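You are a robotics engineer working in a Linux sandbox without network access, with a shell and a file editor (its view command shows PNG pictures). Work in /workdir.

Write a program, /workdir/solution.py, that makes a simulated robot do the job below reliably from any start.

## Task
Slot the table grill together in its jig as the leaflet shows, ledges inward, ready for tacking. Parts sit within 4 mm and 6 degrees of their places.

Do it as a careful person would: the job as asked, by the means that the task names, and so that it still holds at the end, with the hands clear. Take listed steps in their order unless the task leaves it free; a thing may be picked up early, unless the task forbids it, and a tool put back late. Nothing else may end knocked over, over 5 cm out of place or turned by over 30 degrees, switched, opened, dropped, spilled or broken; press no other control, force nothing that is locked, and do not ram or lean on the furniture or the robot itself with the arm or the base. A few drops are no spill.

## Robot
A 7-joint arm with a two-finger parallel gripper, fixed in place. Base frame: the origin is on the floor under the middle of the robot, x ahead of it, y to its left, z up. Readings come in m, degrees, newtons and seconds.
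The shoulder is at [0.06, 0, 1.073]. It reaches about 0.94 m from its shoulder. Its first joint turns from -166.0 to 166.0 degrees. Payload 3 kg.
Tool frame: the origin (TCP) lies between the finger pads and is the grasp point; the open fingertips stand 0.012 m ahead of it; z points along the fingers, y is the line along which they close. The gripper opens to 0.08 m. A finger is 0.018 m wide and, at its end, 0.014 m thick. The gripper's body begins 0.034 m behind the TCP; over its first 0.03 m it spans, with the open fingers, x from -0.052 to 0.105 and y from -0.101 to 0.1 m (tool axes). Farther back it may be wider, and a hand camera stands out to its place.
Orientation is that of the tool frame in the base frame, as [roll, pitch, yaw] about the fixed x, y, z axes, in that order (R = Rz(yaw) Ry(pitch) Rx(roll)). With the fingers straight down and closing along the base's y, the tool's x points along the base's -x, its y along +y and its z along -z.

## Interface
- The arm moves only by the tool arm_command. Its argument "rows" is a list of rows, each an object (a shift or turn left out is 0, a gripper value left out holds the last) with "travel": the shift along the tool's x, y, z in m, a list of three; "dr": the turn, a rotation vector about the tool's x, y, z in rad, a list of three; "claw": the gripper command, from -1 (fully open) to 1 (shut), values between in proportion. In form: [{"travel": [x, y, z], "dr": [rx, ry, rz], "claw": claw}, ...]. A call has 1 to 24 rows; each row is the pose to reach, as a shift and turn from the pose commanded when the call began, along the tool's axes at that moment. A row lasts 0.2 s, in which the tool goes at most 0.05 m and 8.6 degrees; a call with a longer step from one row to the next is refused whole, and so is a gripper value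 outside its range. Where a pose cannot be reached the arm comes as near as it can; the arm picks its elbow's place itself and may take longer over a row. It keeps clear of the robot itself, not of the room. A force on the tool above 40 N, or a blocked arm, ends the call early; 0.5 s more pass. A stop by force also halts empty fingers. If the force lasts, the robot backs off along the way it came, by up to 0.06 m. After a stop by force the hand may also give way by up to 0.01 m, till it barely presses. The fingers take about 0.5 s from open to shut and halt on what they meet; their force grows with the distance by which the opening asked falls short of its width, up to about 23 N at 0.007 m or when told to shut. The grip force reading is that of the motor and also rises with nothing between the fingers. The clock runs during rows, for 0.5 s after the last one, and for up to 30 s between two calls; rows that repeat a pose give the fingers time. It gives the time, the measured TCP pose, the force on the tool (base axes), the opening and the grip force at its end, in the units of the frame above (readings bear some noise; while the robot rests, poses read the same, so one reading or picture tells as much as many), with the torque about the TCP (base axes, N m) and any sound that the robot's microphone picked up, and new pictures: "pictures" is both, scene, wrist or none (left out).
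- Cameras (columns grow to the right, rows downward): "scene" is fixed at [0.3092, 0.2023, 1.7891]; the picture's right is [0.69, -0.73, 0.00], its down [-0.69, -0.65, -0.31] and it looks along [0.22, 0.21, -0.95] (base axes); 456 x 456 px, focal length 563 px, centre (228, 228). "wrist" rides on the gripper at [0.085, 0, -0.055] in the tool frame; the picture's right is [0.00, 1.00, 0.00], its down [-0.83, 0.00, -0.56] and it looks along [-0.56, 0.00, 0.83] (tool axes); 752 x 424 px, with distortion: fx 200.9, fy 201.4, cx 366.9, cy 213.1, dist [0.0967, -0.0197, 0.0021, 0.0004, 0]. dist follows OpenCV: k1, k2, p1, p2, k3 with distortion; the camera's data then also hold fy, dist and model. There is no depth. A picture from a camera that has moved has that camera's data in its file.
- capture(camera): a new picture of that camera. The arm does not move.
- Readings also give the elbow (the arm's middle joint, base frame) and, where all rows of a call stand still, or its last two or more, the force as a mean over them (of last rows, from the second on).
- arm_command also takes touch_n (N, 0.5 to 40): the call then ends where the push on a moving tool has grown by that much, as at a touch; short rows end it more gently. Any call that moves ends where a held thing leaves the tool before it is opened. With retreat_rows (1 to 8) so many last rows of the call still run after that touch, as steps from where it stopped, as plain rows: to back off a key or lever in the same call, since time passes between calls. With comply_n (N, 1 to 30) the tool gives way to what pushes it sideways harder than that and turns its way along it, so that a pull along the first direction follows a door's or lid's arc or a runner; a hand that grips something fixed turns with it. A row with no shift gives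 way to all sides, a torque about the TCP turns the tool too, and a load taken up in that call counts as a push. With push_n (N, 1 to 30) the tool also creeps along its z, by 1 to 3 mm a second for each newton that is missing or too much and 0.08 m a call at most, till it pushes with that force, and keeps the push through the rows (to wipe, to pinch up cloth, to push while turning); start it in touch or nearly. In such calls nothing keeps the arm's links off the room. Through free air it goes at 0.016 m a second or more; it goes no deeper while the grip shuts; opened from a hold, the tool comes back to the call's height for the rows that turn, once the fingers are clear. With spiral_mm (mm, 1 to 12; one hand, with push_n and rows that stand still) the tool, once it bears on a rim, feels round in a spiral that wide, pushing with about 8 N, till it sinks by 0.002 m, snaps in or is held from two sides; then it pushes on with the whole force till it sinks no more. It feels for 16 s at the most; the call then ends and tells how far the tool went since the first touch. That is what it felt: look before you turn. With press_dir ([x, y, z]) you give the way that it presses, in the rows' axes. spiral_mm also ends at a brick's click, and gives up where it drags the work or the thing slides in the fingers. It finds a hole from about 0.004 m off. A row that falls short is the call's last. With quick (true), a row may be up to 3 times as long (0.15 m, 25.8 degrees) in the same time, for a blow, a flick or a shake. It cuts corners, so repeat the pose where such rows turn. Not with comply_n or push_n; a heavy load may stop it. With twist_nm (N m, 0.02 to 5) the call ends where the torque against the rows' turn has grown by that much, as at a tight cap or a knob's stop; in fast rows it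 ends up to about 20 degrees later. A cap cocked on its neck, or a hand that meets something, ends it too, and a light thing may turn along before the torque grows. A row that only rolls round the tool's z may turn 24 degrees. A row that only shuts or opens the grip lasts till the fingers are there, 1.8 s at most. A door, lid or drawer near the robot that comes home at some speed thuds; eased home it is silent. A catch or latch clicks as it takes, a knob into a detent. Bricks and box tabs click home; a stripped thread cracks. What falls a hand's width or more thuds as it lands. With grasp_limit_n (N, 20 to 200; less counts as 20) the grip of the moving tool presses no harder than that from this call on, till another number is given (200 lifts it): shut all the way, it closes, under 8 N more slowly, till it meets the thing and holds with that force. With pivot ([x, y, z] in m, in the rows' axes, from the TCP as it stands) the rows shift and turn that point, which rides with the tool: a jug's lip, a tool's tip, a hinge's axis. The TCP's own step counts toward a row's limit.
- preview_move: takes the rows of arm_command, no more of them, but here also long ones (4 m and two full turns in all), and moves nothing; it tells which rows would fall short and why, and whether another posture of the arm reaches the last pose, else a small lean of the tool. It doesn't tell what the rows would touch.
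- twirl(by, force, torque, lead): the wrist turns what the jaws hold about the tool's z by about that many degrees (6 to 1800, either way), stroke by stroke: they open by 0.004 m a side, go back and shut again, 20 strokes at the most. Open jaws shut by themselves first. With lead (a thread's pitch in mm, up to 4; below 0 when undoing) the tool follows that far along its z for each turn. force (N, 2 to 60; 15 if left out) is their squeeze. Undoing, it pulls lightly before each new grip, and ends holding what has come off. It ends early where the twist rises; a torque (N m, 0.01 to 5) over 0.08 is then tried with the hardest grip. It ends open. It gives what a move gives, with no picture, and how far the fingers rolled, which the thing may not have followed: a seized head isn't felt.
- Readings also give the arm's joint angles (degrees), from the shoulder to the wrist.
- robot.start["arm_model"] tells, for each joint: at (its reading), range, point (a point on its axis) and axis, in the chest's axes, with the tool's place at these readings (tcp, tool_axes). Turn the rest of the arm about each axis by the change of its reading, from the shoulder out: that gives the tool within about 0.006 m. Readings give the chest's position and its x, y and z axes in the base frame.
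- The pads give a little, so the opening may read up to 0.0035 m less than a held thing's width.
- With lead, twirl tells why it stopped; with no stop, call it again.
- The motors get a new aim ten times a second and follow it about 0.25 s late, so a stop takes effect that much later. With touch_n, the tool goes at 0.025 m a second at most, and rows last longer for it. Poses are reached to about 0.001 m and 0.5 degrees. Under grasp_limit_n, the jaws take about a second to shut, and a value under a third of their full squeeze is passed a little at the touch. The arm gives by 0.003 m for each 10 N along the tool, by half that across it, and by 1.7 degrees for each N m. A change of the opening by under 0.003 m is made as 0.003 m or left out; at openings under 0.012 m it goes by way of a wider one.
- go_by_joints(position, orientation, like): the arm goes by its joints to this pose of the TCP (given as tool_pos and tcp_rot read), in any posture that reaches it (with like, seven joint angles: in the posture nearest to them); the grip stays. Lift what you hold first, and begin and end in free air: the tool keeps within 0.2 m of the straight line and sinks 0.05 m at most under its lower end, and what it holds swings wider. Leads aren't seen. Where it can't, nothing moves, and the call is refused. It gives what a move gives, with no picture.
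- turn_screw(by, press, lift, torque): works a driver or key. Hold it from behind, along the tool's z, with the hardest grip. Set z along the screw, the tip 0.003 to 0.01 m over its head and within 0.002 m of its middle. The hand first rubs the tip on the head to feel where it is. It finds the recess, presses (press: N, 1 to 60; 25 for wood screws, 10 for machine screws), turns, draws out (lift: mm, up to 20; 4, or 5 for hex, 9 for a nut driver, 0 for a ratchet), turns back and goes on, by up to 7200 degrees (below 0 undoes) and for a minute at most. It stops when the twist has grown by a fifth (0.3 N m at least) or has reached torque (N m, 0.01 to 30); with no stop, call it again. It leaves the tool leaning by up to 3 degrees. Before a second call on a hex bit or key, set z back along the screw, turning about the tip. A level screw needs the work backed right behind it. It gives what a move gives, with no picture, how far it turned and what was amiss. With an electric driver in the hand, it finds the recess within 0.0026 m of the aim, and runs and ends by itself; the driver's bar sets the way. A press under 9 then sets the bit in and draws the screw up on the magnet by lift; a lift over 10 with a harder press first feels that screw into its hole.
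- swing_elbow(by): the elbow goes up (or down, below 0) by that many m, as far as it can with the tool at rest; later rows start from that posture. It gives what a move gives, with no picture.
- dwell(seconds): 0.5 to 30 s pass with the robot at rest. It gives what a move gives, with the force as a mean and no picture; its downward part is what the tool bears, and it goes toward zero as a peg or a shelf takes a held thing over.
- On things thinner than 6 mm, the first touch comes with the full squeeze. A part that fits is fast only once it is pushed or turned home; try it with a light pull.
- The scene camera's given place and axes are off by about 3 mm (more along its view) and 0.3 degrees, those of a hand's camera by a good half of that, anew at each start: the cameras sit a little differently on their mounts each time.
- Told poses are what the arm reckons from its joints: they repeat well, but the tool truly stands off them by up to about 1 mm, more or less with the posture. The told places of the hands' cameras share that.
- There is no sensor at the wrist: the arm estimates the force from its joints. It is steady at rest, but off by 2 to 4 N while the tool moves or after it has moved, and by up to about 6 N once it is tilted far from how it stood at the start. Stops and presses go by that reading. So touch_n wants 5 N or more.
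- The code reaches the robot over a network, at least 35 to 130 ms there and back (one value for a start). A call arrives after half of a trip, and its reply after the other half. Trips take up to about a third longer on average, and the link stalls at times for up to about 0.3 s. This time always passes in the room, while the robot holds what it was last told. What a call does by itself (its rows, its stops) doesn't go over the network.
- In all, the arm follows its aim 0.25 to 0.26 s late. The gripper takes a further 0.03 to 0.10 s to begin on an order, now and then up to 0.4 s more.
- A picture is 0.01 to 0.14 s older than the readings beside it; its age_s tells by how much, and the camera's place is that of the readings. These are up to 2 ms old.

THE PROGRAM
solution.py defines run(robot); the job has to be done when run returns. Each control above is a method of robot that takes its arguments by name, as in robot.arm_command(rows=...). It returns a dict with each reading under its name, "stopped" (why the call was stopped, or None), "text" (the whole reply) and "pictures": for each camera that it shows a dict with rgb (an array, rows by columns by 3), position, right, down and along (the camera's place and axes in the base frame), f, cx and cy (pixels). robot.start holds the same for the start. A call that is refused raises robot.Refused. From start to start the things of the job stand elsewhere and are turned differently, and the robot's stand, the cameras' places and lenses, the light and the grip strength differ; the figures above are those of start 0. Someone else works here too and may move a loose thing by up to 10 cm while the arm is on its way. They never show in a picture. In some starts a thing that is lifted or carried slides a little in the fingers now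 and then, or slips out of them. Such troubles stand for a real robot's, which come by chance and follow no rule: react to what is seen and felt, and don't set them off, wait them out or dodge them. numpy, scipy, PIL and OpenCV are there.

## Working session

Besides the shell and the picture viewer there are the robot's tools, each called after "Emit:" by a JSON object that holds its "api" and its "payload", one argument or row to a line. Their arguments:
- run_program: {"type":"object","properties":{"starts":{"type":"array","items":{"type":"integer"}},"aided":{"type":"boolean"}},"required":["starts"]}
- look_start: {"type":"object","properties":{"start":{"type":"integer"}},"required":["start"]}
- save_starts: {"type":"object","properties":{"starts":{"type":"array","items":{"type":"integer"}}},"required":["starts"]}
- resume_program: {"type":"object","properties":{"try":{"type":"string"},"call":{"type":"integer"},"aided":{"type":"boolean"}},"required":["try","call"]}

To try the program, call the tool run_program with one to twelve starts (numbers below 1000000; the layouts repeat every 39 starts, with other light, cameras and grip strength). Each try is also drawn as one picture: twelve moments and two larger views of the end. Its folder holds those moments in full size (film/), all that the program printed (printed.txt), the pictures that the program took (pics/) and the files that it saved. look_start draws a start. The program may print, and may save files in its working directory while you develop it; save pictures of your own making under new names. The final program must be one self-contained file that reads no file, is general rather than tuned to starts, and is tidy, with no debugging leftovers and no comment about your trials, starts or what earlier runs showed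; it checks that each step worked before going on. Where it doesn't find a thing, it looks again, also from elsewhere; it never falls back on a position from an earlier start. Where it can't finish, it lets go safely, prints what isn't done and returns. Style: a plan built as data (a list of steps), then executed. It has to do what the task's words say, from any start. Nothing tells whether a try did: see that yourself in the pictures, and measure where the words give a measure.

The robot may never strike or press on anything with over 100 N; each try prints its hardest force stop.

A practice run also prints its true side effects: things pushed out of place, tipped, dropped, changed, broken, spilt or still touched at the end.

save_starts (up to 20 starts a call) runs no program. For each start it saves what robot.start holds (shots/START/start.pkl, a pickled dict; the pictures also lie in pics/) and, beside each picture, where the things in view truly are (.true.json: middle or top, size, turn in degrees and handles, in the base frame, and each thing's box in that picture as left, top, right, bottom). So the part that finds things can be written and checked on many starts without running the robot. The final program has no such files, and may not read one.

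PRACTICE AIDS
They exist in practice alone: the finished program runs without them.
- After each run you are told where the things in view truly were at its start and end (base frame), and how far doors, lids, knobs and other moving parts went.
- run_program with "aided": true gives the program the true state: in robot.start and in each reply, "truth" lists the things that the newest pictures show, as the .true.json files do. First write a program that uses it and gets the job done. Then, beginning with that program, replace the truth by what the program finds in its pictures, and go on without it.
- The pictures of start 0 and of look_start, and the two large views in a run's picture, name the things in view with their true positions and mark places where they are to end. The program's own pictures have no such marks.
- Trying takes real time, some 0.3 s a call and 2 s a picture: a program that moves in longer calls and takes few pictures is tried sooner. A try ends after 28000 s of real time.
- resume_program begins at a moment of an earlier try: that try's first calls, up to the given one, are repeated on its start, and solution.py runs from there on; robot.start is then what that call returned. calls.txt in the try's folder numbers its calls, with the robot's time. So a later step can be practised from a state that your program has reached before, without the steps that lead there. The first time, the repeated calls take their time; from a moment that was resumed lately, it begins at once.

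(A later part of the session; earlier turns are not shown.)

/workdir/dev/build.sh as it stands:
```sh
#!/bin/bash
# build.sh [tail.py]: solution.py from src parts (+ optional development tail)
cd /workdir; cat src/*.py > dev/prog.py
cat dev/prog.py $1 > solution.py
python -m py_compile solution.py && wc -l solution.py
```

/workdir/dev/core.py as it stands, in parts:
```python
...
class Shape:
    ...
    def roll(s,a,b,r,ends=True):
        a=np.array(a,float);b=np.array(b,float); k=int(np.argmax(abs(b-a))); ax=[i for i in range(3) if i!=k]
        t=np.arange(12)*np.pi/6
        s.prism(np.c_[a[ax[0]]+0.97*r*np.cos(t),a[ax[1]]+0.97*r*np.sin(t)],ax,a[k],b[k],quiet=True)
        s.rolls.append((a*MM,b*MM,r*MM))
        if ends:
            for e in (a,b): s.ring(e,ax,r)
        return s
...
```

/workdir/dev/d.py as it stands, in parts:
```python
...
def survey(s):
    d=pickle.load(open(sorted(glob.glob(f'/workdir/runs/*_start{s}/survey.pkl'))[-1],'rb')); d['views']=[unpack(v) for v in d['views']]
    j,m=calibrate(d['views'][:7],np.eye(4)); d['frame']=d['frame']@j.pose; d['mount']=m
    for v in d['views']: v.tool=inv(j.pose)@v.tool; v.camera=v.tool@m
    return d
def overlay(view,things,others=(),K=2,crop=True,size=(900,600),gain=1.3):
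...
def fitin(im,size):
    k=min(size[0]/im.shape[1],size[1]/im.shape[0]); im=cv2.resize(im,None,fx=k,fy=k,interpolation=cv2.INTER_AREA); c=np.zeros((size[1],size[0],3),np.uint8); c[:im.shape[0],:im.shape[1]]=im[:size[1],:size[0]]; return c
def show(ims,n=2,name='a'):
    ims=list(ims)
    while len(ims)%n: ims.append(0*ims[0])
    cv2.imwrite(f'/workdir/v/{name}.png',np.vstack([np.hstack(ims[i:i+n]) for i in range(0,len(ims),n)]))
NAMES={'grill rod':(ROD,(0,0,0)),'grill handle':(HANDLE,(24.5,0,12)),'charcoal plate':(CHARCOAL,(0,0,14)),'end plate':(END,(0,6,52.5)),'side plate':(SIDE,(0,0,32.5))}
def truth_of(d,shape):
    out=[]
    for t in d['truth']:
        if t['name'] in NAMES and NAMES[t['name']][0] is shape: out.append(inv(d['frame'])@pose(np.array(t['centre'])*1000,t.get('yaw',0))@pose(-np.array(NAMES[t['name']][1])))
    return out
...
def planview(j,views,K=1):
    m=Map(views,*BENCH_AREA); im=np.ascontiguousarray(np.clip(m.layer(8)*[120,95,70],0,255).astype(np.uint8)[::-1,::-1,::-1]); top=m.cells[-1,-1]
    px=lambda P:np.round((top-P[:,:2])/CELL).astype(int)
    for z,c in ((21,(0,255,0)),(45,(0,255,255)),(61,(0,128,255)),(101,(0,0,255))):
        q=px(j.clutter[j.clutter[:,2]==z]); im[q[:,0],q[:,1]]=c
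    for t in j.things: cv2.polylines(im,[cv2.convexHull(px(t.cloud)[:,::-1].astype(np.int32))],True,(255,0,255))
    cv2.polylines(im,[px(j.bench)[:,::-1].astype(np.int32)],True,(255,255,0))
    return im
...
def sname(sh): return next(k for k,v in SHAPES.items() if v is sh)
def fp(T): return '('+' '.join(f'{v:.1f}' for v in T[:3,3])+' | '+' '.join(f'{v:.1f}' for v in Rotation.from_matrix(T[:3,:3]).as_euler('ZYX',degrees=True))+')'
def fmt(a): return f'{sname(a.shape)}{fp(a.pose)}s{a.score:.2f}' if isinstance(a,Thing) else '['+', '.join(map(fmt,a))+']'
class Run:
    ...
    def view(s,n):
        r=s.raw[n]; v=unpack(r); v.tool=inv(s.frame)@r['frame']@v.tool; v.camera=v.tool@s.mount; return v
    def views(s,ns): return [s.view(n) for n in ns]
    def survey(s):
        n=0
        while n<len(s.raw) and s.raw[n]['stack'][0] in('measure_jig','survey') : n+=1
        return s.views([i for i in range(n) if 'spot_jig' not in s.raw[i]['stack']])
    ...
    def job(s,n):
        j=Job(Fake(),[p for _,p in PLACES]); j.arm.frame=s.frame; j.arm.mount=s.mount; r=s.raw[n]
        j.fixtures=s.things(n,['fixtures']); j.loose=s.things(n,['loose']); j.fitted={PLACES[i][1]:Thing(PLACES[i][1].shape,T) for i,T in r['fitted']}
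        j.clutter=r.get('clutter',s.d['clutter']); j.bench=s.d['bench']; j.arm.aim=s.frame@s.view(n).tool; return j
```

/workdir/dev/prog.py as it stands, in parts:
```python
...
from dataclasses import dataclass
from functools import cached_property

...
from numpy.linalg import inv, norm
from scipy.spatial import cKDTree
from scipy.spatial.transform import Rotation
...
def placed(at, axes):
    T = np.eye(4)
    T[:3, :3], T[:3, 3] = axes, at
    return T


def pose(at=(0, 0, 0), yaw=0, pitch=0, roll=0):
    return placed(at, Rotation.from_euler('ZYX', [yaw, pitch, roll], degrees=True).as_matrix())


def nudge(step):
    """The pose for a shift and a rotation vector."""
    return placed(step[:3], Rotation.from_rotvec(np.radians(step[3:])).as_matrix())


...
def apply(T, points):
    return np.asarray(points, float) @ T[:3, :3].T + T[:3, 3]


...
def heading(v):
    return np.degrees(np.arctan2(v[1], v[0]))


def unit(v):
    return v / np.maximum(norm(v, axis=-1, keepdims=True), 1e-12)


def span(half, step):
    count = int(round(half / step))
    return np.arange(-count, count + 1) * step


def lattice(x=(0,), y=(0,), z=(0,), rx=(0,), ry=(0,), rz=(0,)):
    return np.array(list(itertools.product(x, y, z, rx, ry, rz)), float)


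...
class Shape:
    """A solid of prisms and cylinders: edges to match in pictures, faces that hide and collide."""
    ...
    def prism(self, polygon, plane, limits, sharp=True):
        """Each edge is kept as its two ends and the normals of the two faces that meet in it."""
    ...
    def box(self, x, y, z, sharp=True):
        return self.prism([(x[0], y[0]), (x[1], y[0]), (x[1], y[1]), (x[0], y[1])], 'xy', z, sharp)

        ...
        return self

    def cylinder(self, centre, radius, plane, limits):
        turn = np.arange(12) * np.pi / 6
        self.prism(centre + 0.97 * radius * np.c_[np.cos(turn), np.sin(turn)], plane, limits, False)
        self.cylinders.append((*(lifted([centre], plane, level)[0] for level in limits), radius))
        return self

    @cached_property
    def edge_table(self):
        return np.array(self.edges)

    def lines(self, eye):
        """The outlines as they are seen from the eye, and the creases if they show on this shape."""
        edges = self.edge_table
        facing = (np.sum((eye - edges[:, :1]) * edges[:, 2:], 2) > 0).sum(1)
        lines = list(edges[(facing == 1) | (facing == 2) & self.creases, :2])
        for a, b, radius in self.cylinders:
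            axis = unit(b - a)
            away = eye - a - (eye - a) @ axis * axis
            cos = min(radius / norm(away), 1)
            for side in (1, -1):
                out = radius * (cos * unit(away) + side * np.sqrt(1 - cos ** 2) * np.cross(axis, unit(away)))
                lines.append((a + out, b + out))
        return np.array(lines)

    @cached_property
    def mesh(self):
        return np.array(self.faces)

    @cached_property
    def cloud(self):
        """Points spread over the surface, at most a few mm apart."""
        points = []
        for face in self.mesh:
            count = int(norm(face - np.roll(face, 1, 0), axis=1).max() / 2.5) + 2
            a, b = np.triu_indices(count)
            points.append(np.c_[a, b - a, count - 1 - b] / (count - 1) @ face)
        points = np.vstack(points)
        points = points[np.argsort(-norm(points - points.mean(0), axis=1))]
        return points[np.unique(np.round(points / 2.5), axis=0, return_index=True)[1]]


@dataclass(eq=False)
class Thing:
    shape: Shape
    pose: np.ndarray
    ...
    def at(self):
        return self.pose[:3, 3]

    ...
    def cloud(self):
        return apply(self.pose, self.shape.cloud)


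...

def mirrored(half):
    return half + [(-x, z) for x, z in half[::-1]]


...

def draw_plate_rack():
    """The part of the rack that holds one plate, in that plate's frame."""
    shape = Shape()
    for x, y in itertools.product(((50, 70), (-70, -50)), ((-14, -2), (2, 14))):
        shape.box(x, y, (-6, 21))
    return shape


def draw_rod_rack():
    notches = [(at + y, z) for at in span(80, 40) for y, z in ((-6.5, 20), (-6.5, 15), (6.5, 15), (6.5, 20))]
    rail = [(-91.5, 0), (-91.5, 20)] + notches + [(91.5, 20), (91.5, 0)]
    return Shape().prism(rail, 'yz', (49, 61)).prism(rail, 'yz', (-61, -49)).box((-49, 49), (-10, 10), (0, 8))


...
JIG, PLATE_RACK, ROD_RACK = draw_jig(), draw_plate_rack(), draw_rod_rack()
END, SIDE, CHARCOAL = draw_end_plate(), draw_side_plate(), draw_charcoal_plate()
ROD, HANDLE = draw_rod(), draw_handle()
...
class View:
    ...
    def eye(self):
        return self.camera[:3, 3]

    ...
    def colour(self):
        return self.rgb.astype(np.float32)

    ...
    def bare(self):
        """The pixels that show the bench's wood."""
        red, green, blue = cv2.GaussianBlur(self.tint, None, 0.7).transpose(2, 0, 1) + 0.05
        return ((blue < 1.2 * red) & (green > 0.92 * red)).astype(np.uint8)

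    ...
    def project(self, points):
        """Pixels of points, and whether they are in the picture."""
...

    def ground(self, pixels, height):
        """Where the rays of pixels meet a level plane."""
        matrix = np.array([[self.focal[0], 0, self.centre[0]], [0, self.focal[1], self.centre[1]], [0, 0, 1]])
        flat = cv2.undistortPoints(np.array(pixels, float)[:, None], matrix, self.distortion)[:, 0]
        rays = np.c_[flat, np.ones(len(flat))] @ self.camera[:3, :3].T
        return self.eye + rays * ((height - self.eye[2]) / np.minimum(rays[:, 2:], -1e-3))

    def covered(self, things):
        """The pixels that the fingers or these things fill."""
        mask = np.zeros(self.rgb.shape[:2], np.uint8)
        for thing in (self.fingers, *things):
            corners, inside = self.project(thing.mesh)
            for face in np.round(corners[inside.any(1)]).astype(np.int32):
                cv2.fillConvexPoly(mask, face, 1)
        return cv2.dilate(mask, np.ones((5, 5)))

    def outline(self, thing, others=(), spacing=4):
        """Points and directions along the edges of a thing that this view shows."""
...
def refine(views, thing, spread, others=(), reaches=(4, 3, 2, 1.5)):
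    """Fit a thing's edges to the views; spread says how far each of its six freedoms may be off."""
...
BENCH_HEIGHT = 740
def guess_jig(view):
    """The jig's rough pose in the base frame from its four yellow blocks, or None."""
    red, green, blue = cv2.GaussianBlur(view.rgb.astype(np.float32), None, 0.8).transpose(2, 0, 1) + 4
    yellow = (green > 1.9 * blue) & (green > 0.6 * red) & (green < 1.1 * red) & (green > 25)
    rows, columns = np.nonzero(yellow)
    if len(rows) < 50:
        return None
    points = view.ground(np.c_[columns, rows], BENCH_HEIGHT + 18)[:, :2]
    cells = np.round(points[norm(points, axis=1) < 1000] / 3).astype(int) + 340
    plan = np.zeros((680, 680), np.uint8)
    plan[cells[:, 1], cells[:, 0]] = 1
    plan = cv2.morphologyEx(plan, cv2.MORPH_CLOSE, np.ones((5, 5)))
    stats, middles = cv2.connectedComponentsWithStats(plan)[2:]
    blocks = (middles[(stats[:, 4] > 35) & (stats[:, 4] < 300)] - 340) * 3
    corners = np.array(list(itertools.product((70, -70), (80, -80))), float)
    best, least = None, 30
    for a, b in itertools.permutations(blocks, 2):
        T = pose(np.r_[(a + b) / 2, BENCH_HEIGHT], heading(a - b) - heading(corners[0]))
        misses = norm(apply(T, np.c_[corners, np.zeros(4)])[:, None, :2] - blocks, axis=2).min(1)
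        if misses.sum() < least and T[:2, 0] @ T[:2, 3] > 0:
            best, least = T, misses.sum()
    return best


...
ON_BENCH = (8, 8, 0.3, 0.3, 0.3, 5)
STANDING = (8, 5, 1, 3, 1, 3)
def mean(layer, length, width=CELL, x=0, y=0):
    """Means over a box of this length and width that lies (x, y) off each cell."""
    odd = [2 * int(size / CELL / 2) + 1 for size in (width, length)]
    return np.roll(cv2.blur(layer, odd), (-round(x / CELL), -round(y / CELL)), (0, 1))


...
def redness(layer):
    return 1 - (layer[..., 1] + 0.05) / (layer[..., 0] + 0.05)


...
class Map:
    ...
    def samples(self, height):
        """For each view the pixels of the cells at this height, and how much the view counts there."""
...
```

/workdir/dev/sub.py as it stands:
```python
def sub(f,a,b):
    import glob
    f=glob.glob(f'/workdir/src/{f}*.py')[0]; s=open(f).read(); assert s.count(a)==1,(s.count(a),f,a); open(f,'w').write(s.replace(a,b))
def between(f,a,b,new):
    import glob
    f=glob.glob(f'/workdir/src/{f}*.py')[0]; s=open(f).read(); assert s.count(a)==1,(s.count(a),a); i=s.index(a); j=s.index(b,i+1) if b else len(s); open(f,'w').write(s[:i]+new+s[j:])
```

```bash
cd /workdir/dev; cp -r ../src ../src_v1; cat > e.py <<'E'
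from sub import *
between('10',"def draw_plate_rack():","def draw_rod_rack():",'''def draw_plate_rack():
    slit = [(-3.6, 27), (-1.9, 24), (-1.9, 6), (1.9, 6), (1.9, 24), (3.6, 27)]
    rail = [(-82.5, 0), (-82.5, 27)] + [(at + y, z) for at in SLITS for y, z in slit] + [(82.5, 27), (82.5, 0)]
    shape = Shape(creases=True).prism(rail, 'yz', (50, 70)).prism(rail, 'yz', (-70, -50))
    return shape.box((-50, 50), (-54, -40), (0, 4)).box((-50, 50), (40, 54), (0, 4))


''')
sub('10',"""def mirrored(half):""","""SLITS = (-68.5, -25.5, 25.5, 68.5)


def mirrored(half):""")
between('20',"    @cached_property\n    def tint(self):","    @cached_property\n    def bare(self):",'''    @cached_property
    def rays(self):
        """The direction of each pixel, in the camera's axes."""
        matrix = np.array([[self.focal[0], 0, self.centre[0]], [0, self.focal[1], self.centre[1]], [0, 0, 1]])
        pixels = np.indices(self.rgb.shape[:2], np.float32)[::-1].reshape(2, -1).T
        flat = cv2.undistortPoints(pixels[:, None], matrix, self.distortion).reshape(*self.rgb.shape[:2], 2)
        return np.insert(flat, 2, 1, 2)

    @cached_property
    def tint(self):
        """Each pixel's colour as a multiple of that of the bench's wood."""
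        pixels, inside = self.project(lattice(range(-240, 130, 6), range(-360, 340, 6))[:, :3])
        red, green, blue = samples = self.colour[tuple(np.round(pixels[inside]).astype(int).T[::-1])].T
        wooden = (red > 1.2 * blue) & (green > 0.7 * red) & (green > 1.08 * blue) & (red > 35)
        wooden &= blue < 1.15 * red * np.percentile((blue / (red + 1))[wooden] if wooden.any() else 1, 30)
        return self.colour / np.median(samples.T[wooden] if wooden.any() else [(90, 70, 50)], 0).astype(np.float32)

''')
E
python e.py; cd ..; dev/build.sh; cd dev; cat > x.py <<'E'
from d import *
r=Run('017_start10'); vs=r.views([36,38,35,39,40]); j=r.job(36)
known=[t for t in j.things if t.shape in (END,SIDE)]+[Thing(SIDE,pose((-20,297,6.5)))]
t=refine(vs,Thing(PLATE_RACK,pose((-20,228.5,0))),ON_BENCH,known); print(fmt(t))
show([overlay(v,[t],known,K=6,size=(750,600),gain=1.8) for v in vs[:2]])
r=Run('017_start11')
for n in range(0,20): v=r.view(n); print(v.colour[100,600]/v.tint[100,600],end='')
E
rm -f ../v/a.png; python x.py
```

```text
1533 solution.py
PLATE_RACK(-19.9 228.4 1.3 | -0.0 0.1 -0.2)s0.42
[133. 105.  74.][131. 105.  76.][138. 110.  82.][141. 112.  79.][117.  94.  68.][135. 107.  79.][116.  93.  68.][126. 100.  74.][125. 100.  75.][126. 100.  73.][139. 111.  82.][131. 104.  76.][122.  97.  69.][137. 109.  78.][127. 101.  74.][126.  99.  71.][102.  82.  59.][126. 100.  69.][128.5 102.   72. ][108.  88.  64.]
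```

View /workdir/v/a.png

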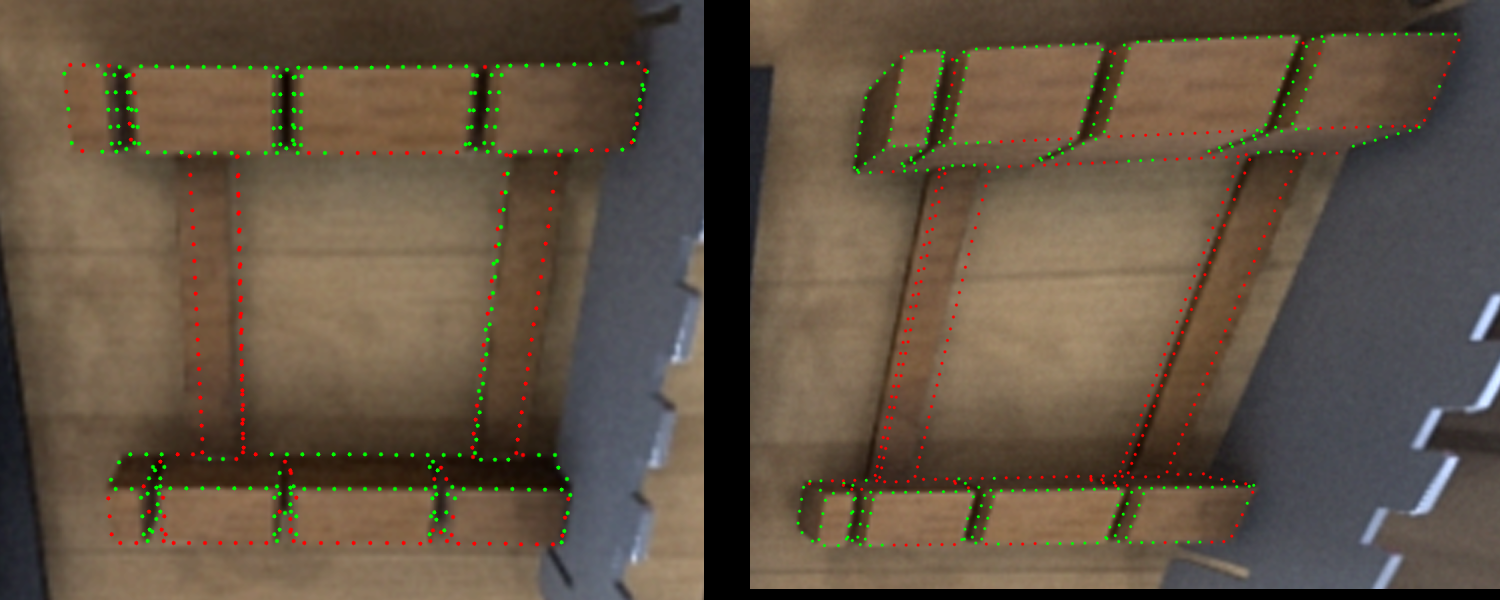

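```bash
cd /workdir/dev; cat > e.py <<'E'
from sub import *
between('10',"def draw_plate_rack():","def draw_rod_rack():",'''def draw_plate_rack():
    slit = [(-3.6, 28), (-1.9, 25), (-1.9, 6), (1.9, 6), (1.9, 25), (3.6, 28)]
    rail = [(-82.5, 0), (-82.5, 28)] + [(at + y, z) for at in SLITS for y, z in slit] + [(82.5, 28), (82.5, 0)]
    shape = Shape(creases=True).prism(rail, 'yz', (50, 70)).prism(rail, 'yz', (-70, -50))
    return shape.box((-50, 50), (-56, -42), (0, 5)).box((-50, 50), (42, 56), (0, 5))


''')
between('20',"    def ground(self, pixels, height):","    def covered(",'''    def ground(self, rows, columns, height):
        """Where the rays of pixels meet a level plane."""
        rays = self.rays[rows, columns] @ self.camera[:3, :3].T
        return self.eye + rays * ((height - self.eye[2]) / np.minimum(rays[:, 2:], -1e-3))

''')
sub('30',"view.ground(np.c_[columns, rows], BENCH_HEIGHT + 18)","view.ground(rows, columns, BENCH_HEIGHT + 18)")
E
python e.py; cat > ../src/35_volume.py <<'E'
VOXEL = 5


def hemisphere(count):
    """Directions spread evenly over the upper half of a sphere."""
    height, turn = (np.arange(count) + 0.5) / count, np.arange(count) * np.pi * (3 - np.sqrt(5))
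    return np.c_[np.sqrt(1 - height ** 2) * np.cos(turn), np.sqrt(1 - height ** 2) * np.sin(turn), height]


def attitudes(count, spins):
    """Rotations that point the z axis in so many ways and turn about it by these angles."""
    ups = np.vstack([hemisphere(count // 2), -hemisphere(count // 2)])
    angles = [(heading(up), np.degrees(np.arccos(up[2])), spin) for up in ups for spin in spins]
    return Rotation.from_euler('ZYZ', angles, degrees=True).as_matrix()


def thinned(points, spacing):
    """Indices of points that keep this far apart."""
    tree, free, kept = cKDTree(points), np.ones(len(points), bool), []
    for index in range(len(points)):
        if free[index]:
            kept.append(index)
            free[tree.query_ball_point(points[index], spacing)] = False
    return kept


WAYS = hemisphere(48)
BARE, RED = len(WAYS), len(WAYS) + 1
PAIRS = np.triu_indices(3)


class Volume:
    """For each cell of a box: how clearly the views show an edge that runs each way, bare wood, or red."""

    def __init__(self, views, low, high, known):
        self.views, self.known, self.low = views, known, np.array(low, float)
        cells = np.stack(np.meshgrid(*map(np.arange, low, high, [VOXEL] * 3), indexing='ij'), -1)
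        total, weights = np.zeros((8, *cells.shape[:3]), np.float32), 1e-3
        for view in views:
            pixels, inside = view.project(cells.reshape(len(cells), -1, 3))
            signs = [cv2.remap(sign, pixels.astype(np.float32), None, cv2.INTER_LINEAR) for sign in self.signs(view)]
            *signs, free = np.reshape(signs, (9, *cells.shape[:3]))
            weight = inside.reshape(free.shape) * free * np.minimum(200 / norm(cells - view.eye, axis=3), 1.2) ** 3
            total, weights = total + np.array(signs) * weight.astype(np.float32), weights + weight
        total /= weights + 0.2
        forms = (WAYS[:, PAIRS[0]] * WAYS[:, PAIRS[1]] * np.where(PAIRS[0] == PAIRS[1], 1, 2)).astype(np.float32)
        layers = (*(np.maximum(np.tensordot(form, total[:6], 1), 0) ** 1.5 for form in forms), *total[6:])
        self.cells = np.array([(200 * ndimage.gaussian_filter(layer, 0.6)).astype(np.int16) for layer in layers])

    def signs(self, view):
        """Pictures of the edges that no known thing accounts for, of bare wood, of red, and of the clear view."""
        smooth = cv2.GaussianBlur(16 * np.sqrt(view.colour + 8), None, 0.8)
        dx, dy = cv2.Sobel(smooth, -1, 1, 0) / 4, cv2.Sobel(smooth, -1, 0, 1) / 4
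        xx, xy, yy = (cv2.blur((a * b).sum(2), (3, 3)) for a, b in ((dx, dx), (dx, dy), (dy, dy)))
        strength = np.clip((np.hypot(xx - yy, 2 * xy) ** 0.5 - 4) / 14, 0, 1)
        explained = np.zeros(strength.shape, np.uint8)
        for thing in self.known:
            for pixel in np.round(view.project(view.outline(thing, spacing=2)[0])[0]).astype(int):
                cv2.circle(explained, pixel.tolist(), 2, 1, -1)
        turn = np.arctan2(2 * xy, xx - yy) / 2
        run = np.dstack([-np.sin(turn), np.cos(turn), np.zeros_like(turn)])
        plane = unit(np.cross(view.rays, run)) @ view.camera[:3, :3].T.astype(np.float32)
        forms = [cv2.GaussianBlur(strength * (1 - explained) * (int(a == b) - 3 * plane[..., a] * plane[..., b]), None, 2)
                 for a, b in zip(*PAIRS)]
        red = np.clip((redness(cv2.blur(view.tint, (3, 3))) - 0.1) / 0.12, 0, 1)
        return [np.float32(sign) for sign in (*forms, cv2.erode(view.bare, np.ones((7, 7))), red, 1 - view.covered(()))]

    @staticmethod
    def probes(shape):
        """Points of a shape with the way its edge runs there, their layer where they are on no edge, and weights."""
        lines = [*shape.edge_table[:, :2], *(cylinder[:2] for cylinder in shape.cylinders)]
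        lines = sorted((line for line in lines if norm(line[1] - line[0]) > 7), key=lambda l: -norm(l[1] - l[0]))
        marks = np.array([np.r_[a + share * (b - a), unit(b - a)] for a, b in lines
                          for share in np.linspace(0, 1, 2 * int(norm(b - a) / 10) + 3)[1::2]])
        marks = marks[thinned(np.c_[marks[:, :3], 9 * abs(marks[:, 3:])], 7)]
        body = shape.cloud[::-1][thinned(shape.cloud[::-1], 9 if shape in (ROD, HANDLE) else 22)]
        groups = [(marks[:, :3], -1, 1), (body, BARE, 0 if shape in (PLATE_RACK, ROD_RACK) else -0.4)]
        if shape is HANDLE:
            groups.append((lattice([44], span(30, 10), [11])[:, :3], RED, 0.5))
        points = np.vstack([points for points, _, _ in groups])
        ways = np.vstack([marks[:, 3:], np.zeros((len(points) - len(marks), 3))])
        layers, weights = np.vstack([[(layer, weight / len(points))] * len(points) for points, layer, weight in groups]).T
        return points, ways, layers.astype(int), weights.astype(np.float32)

    def guesses(self, shape, turns, clearance, most):
        """The poses with these rotations, at most so far off the bench, that the cells speak for most."""
        points, ways, layers, weights = self.probes(shape)
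        size, found = np.array(self.cells.shape[1:]), []
        for turn in turns:
            spots = points @ turn.T
            corner = spots.min(0)
            steps = np.round((spots - corner) / VOXEL).astype(int)
            a, b, c = np.minimum(size - steps.max(0), (999, 999, clearance // VOXEL + 1))
            if min(a, b, c) < 1:
                continue
            which = np.where(layers < 0, abs(ways @ turn.T @ WAYS.T).argmax(1), layers)
            scores = sum(weight * sum(self.cells[k, x:x + a, y:y + b, z:z + c] for k, (x, y, z)
                                      in zip(which[weights == weight], steps[weights == weight]))
                         for weight in np.unique(weights[weights != 0]))
            for _ in range(1 if len(turns) > 200 else 4):
                x, y, z = np.unravel_index(scores.argmax(), scores.shape)
                found.append((scores[x, y, z], placed(self.low - corner + VOXEL * np.array([x, y, z]), turn)))
                scores[max(x - 3, 0):x + 4, max(y - 3, 0):y + 4] = -999
        found = np.array([T for _, T in sorted(found, key=lambda item: -item[0])[:600]])
        found = [self.polish(shape, T, len(turns) > 200) for T in found[self.distinct(shape, found, 12)[:60]]]
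        found.sort(key=lambda thing: -thing.score)
        return [found[i] for i in self.distinct(shape, [thing.pose for thing in found], 8)[:most]]
E
echo ok
```

```text
ok
```

```bash
cd /workdir/dev; cat > e.py <<'E'
from sub import *
sub('10',"from scipy.spatial import cKDTree","from scipy import ndimage\nfrom scipy.spatial import cKDTree")
sub('10',"from functools import cached_property","from functools import cache, cached_property")
between('35',"    @staticmethod\n    def probes",None,'''    def scan(self, shape, turns, heights):
        """For each rotation the places that the cells speak for most, with the lowest point between these heights."""
        points, ways, layers, weights = probes(shape)
        first, last = (np.array(heights) - self.low[2]).astype(int) // VOXEL
        found = []
        for turn in turns:
            spots = points @ turn.T
            corner = spots.min(0) - (0, 0, first * VOXEL)
            steps = np.round((spots - corner) / VOXEL).astype(int)
            a, b, c = np.minimum(self.cells.shape[1:] - steps.max(0), (999, 999, last - first + 1))
            if min(a, b, c) < 1:
                continue
            which = np.where(layers < 0, abs(ways @ turn.T @ WAYS.T).argmax(1), layers)
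            scores = sum(weight * sum(self.cells[k, z:z + c, x:x + a, y:y + b] for k, (x, y, z)
                                      in zip(which[weights == weight], steps[weights == weight]))
                         for weight in np.unique(weights))
            for _ in range(1 if len(turns) > 200 else 4):
                z, x, y = np.unravel_index(scores.argmax(), scores.shape)
                found.append(Thing(shape, placed(self.low - corner + VOXEL * np.array([x, y, z]), turn), scores.max()))
                scores[:, max(x - 3, 0):x + 4, max(y - 3, 0):y + 4] = -999
        return found

    def polish(self, thing, spread):
        """Shift and turn a thing by ever smaller random steps to where the cells speak for it most."""
        points, ways, layers, weights = probes(thing.shape)
        T, random = thing.pose @ pose(thing.shape.middle), np.random.default_rng(0)
        for scale in (1, 0.7, 0.5, 0.3):
            steps = scale * np.minimum(spread, 4) * random.normal(size=(150, 6)) * (np.arange(150) > 0)[:, None]
            turns = Rotation.from_rotvec(np.radians(steps[:, 3:])).as_matrix().transpose(0, 2, 1)
            x, y, z = ((apply(T, (points - thing.shape.middle) @ turns + steps[:, None, :3]) - self.low) / VOXEL).T
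            which = np.where(layers < 0, abs(ways @ T[:3, :3].T @ WAYS.T).argmax(1), layers)[:, None] + 0 * x
            scores = weights @ ndimage.map_coordinates(self.cells, (which, z, x, y), float, order=1)
            T = T @ nudge(steps[scores.argmax()])
        return Thing(thing.shape, T @ pose(-thing.shape.middle), scores.max())

    def guesses(self, shape, turns, heights, spread, flips, most):
        """The few distinct poses of a shape that the cells speak for most."""
        found = best_distinct(self.scan(shape, turns, heights), 15, 30)
        middle = pose(shape.middle)
        found = [self.polish(Thing(shape, thing.pose @ middle @ flip @ inv(middle)), spread)
                 for thing in found for flip in flips]
        return best_distinct(found, 7, most)
''')
sub('35',"a, b, c = np.minimum(self.cells.shape[1:] - steps.max(0)","a, b, c = np.minimum(np.roll(self.cells.shape[1:], -1) - steps.max(0)")
sub('35',"""        cells = np.stack(np.meshgrid(*map(np.arange, low, high, [VOXEL] * 3), indexing='ij'), -1)""",
"""        cells = np.stack(np.meshgrid(*map(np.arange, low, high, [VOXEL] * 3), indexing='ij'), -1).transpose(2, 0, 1, 3)""")
sub('35',"cells.reshape(len(cells), -1, 3)","cells.reshape(-1, *cells.shape[2:])")
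sub('35',"class Volume:",'''@cache
def probes(shape):
    """Points of a shape, the way its edge runs at each, the layer to ask where there is none, and weights."""
    lines = [*shape.edge_table[:, :2], *(cylinder[:2] for cylinder in shape.cylinders)]
    lines = sorted((line for line in lines if norm(line[1] - line[0]) > 7), key=lambda line: -norm(line[1] - line[0]))
    marks = np.array([np.r_[a + share * (b - a), unit(b - a)] for a, b in lines
                      for share in np.linspace(0, 1, 2 * int(norm(b - a) / 10) + 3)[1::2]])
    marks = marks[thinned(np.c_[marks[:, :3], 9 * abs(marks[:, 3:])], 7)]
    groups = [(marks[:, :3], -1, 1)]
    if shape not in (PLATE_RACK, ROD_RACK):
        groups.append((shape.cloud[::-1][thinned(shape.cloud[::-1], 12 if shape in (ROD, HANDLE) else 22)], BARE, -0.2))
    if shape is HANDLE:
        groups.append((lattice([44], span(30, 10), [11])[:, :3], RED, 0.2))
    points = np.vstack([group[0] for group in groups])
    ways = np.vstack([marks[:, 3:], np.zeros((len(points) - len(marks), 3))])
    layers, weights = np.array([(layer, weight / len(group)) for group, layer, weight in groups for _ in group]).T
    return points, ways, layers.astype(int), weights.astype(np.float32)


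def best_distinct(things, spacing, most):
    """The best of these things, leaving out each that nearly coincides with a better one."""
    things = sorted(things, key=lambda thing: -thing.score)[:1000]
    if not things:
        return []
    shape = things[0].shape
    marks = [np.r_[apply(thing.pose, shape.middle), (thing.pose[:3, :3] * shape.cloud.std(0) @ thing.pose[:3, :3].T).flat,
                   5 * thing.pose[:3, 2] * (shape is not ROD), 5 * thing.pose[:3, 1] * (shape in (END, HANDLE))]
             for thing in things]
    return [things[index] for index in thinned(np.array(marks), spacing)[:most]]


class Volume:''')
sub('10','''        return points[np.unique(np.round(points / 2.5), axis=0, return_index=True)[1]]
''','''        return points[np.unique(np.round(points / 2.5), axis=0, return_index=True)[1]]

    @cached_property
    def middle(self):
        return self.cloud.mean(0)
''')
E
python e.py; ../dev/build.sh; cat > x.py <<'E'
from d import *
for sh in (END,SIDE,CHARCOAL,HANDLE,ROD,ROD_RACK,PLATE_RACK): print(sname(sh),len(probes(sh)[0]),sh.middle,end='; ')
print()
for s in sys.argv[1:]:
    r=Run(s); vs=r.survey(); t0=time.time()
    V=Volume(vs,(-300,-550,-2),(280,370,125),[Thing(JIG,np.eye(4))]); print(s,len(vs),'build',round(time.time()-t0,1))
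    yaws=lambda a,st:[pose(yaw=y)[:3,:3] for y in range(0,a,st)]
    for sh,h,sp,fl,a in ((END,(3,9),STANDING,(0,180),180),(SIDE,(3,9),STANDING,(0,),180),(CHARCOAL,(-2,3),ON_BENCH,(0,),180),(HANDLE,(-2,3),ON_BENCH,(0,),360),(ROD_RACK,(-2,-2),ON_BENCH,(0,),180),(PLATE_RACK,(-2,-2),ON_BENCH,(0,),180)):
        t0=time.time(); g=V.guesses(sh,yaws(a,4),h,sp,[pose(yaw=f) for f in fl],5)
        print(' ',sname(sh),f'{time.time()-t0:.0f}s',' '.join(f'({t.at[0]:.0f},{t.at[1]:.0f},{t.at[2]:.0f}|{heading(t.pose[:,0]):.0f}){t.score:.1f}' for t in g))
E
python x.py 017_start10 017_start11
```

```text
1676 solution.py
END 125 [-0.11  0.38 56.51]; SIDE 92 [-0.03 -0.   31.91]; CHARCOAL 118 [-0.  -0.   2.6]; HANDLE 100 [28.64 -0.04 11.52]; ROD 37 [-0.02 -0.1  -0.01]; ROD_RACK 256 [-0.   -0.06  8.46]; PLATE_RACK 308 [ 0.    0.01 12.36]; 
017_start10 14 build 4.1
  END 1s (-144,-370,7|-178)56.4 (-142,-371,1|-176)55.0 (-143,-373,3|-1)53.0 (-164,-373,2|-176)52.4 (-171,-372,5|-178)50.7
  SIDE 0s (-183,-374,8|-177)51.4 (-176,-372,9|6)49.9 (-119,-371,10|-180)47.3 (-146,-370,7|3)47.0 (-146,-373,2|180)45.0
  CHARCOAL 0s (64,-231,-2|100)49.6 (-173,-382,3|175)34.6 (-174,-434,-2|0)32.7 (-154,-429,3|2)32.3 (-130,-429,3|4)32.2
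  HANDLE 0s (-131,-374,-2|90)69.6 (54,10,3|142)67.3 (38,-10,-2|141)67.3 (58,13,-1|141)67.1 (61,18,-2|135)65.6
  ROD_RACK 1s (24,55,-1|139)28.5 (-159,-430,-1|91)26.9 (-158,-386,-1|90)26.4 (95,-29,-1|141)26.2 (89,-36,-1|140)26.1
  PLATE_RACK 1s (-129,-264,-1|91)21.6 (-121,-264,-1|89)21.3 (-143,-263,-2|92)20.5 (19,46,-2|141)20.1 (8,61,-1|139)19.1
017_start11 14 build 4.0
  END 1s (-118,-312,1|-175)40.7 (-116,-312,2|1)40.7 (-125,-313,1|3)40.3 (-109,-311,3|-174)38.2 (-132,-313,1|-174)36.5
  SIDE 0s (-2,-41,4|131)44.5 (-97,-314,13|0)43.9 (-4,-37,4|130)41.8 (-10,-27,1|129)41.7 (-145,-316,13|4)39.1
  CHARCOAL 0s (53,-290,-1|173)49.7 (32,-434,-2|179)28.7 (40,-434,-2|180)28.7 (-1,-39,-3|130)27.2 (72,-312,-2|83)24.6
  HANDLE 0s (7,-44,-2|42)69.1 (11,-49,-1|37)69.1 (2,-38,-2|42)68.9 (9,-50,-2|-143)68.9 (1,-41,-2|-143)68.7
  ROD_RACK 1s (-158,-256,-1|90)30.1 (-125,-258,-1|93)29.3 (-73,-264,-2|81)29.0 (-101,-259,-1|86)28.3 (-174,-259,-1|92)27.4
  PLATE_RACK 1s (-114,-264,-2|91)22.9 (-115,-245,-1|90)22.4 (-124,-251,-1|-2)22.1 (-130,-265,-2|90)21.8 (-102,-264,-1|91)21.7
```

```bash
cd /workdir/dev; cat > x.py <<'E'
from d import *
r=Run('017_start10'); vs=r.survey(); rods=[t for t in r.things(15) if t.shape is ROD]
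V=Volume(vs,(-300,-550,-2),(280,370,125),[Thing(JIG,np.eye(4))]+rods)
kx=abs(WAYS[:,0]).argmax(); ky=abs(WAYS[:,1]).argmax(); kz=abs(WAYS[:,2]).argmax()
f=lambda A,g=2.5:cv2.resize(np.clip(A*g,0,255).astype(np.uint8)[::-1,::-1],None,fx=3,fy=3,interpolation=cv2.INTER_NEAREST)
ims=[f(np.dstack([V.cells[k,z] for k in (kx,ky,kz)])) for z in (1,5,10,14,22)]+[f(np.dstack([V.cells[BARE,3],0*V.cells[BARE,3],V.cells[RED,3]]),1.2)]
show(ims,2)
E
rm -f ../v/a.png; python x.py
```

```text
(no output)
```

View /workdir/v/a.png

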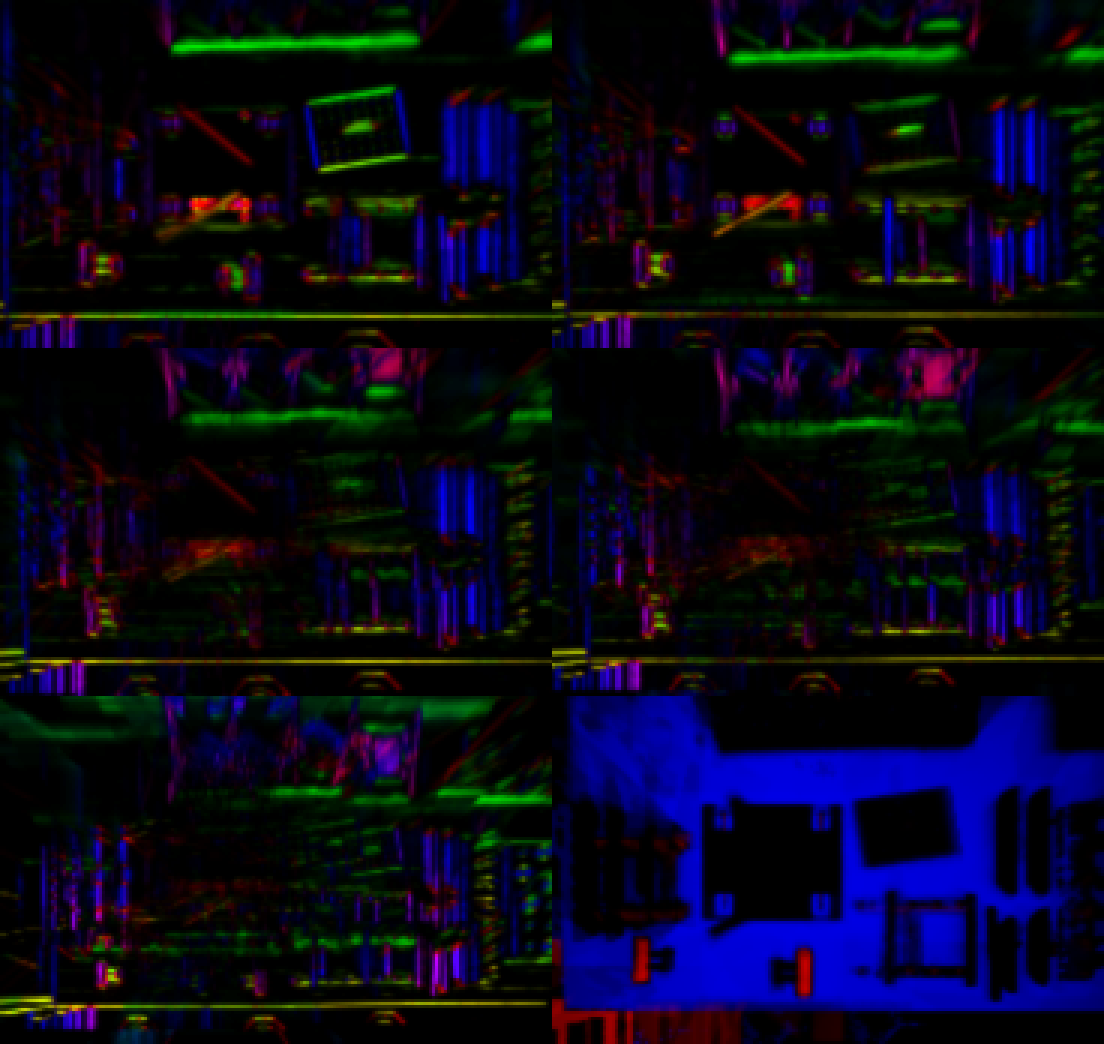

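```bash
cd /workdir/dev; cat > x.py <<'E'
from d import *
r=Run('017_start7'); vs=r.survey(); j=r.job(15)
print([fp(T) for T in truth_of(dict(truth=[t for n in range(15) for t in r.raw[n]['truth'] if t['name']=='grill rod' and abs(t['centre'][1]-0.11)<0.01][:1],frame=r.frame),ROD)])
im=planview(j,vs)
show([fitin(im,(1200,760)),np.hstack([fitin(cv2.convertScaleAbs(r.view(n).rgb[:,:,::-1],alpha=1.3),(600,760//2)) for n in (8,9)]).repeat(1,0)] ,1) if 0 else None
cv2.imwrite('../v/a.png',np.vstack([fitin(im,(1200,760)),np.hstack([fitin(cv2.convertScaleAbs(r.view(n).rgb[:,:,::-1],alpha=1.3),(600,340)) for n in (8,9)])]))
E
rm -f ../v/a.png; python x.py
```

```text
['(-100.2 -409.7 5.3 | 179.9 -0.0 -0.0)']
```

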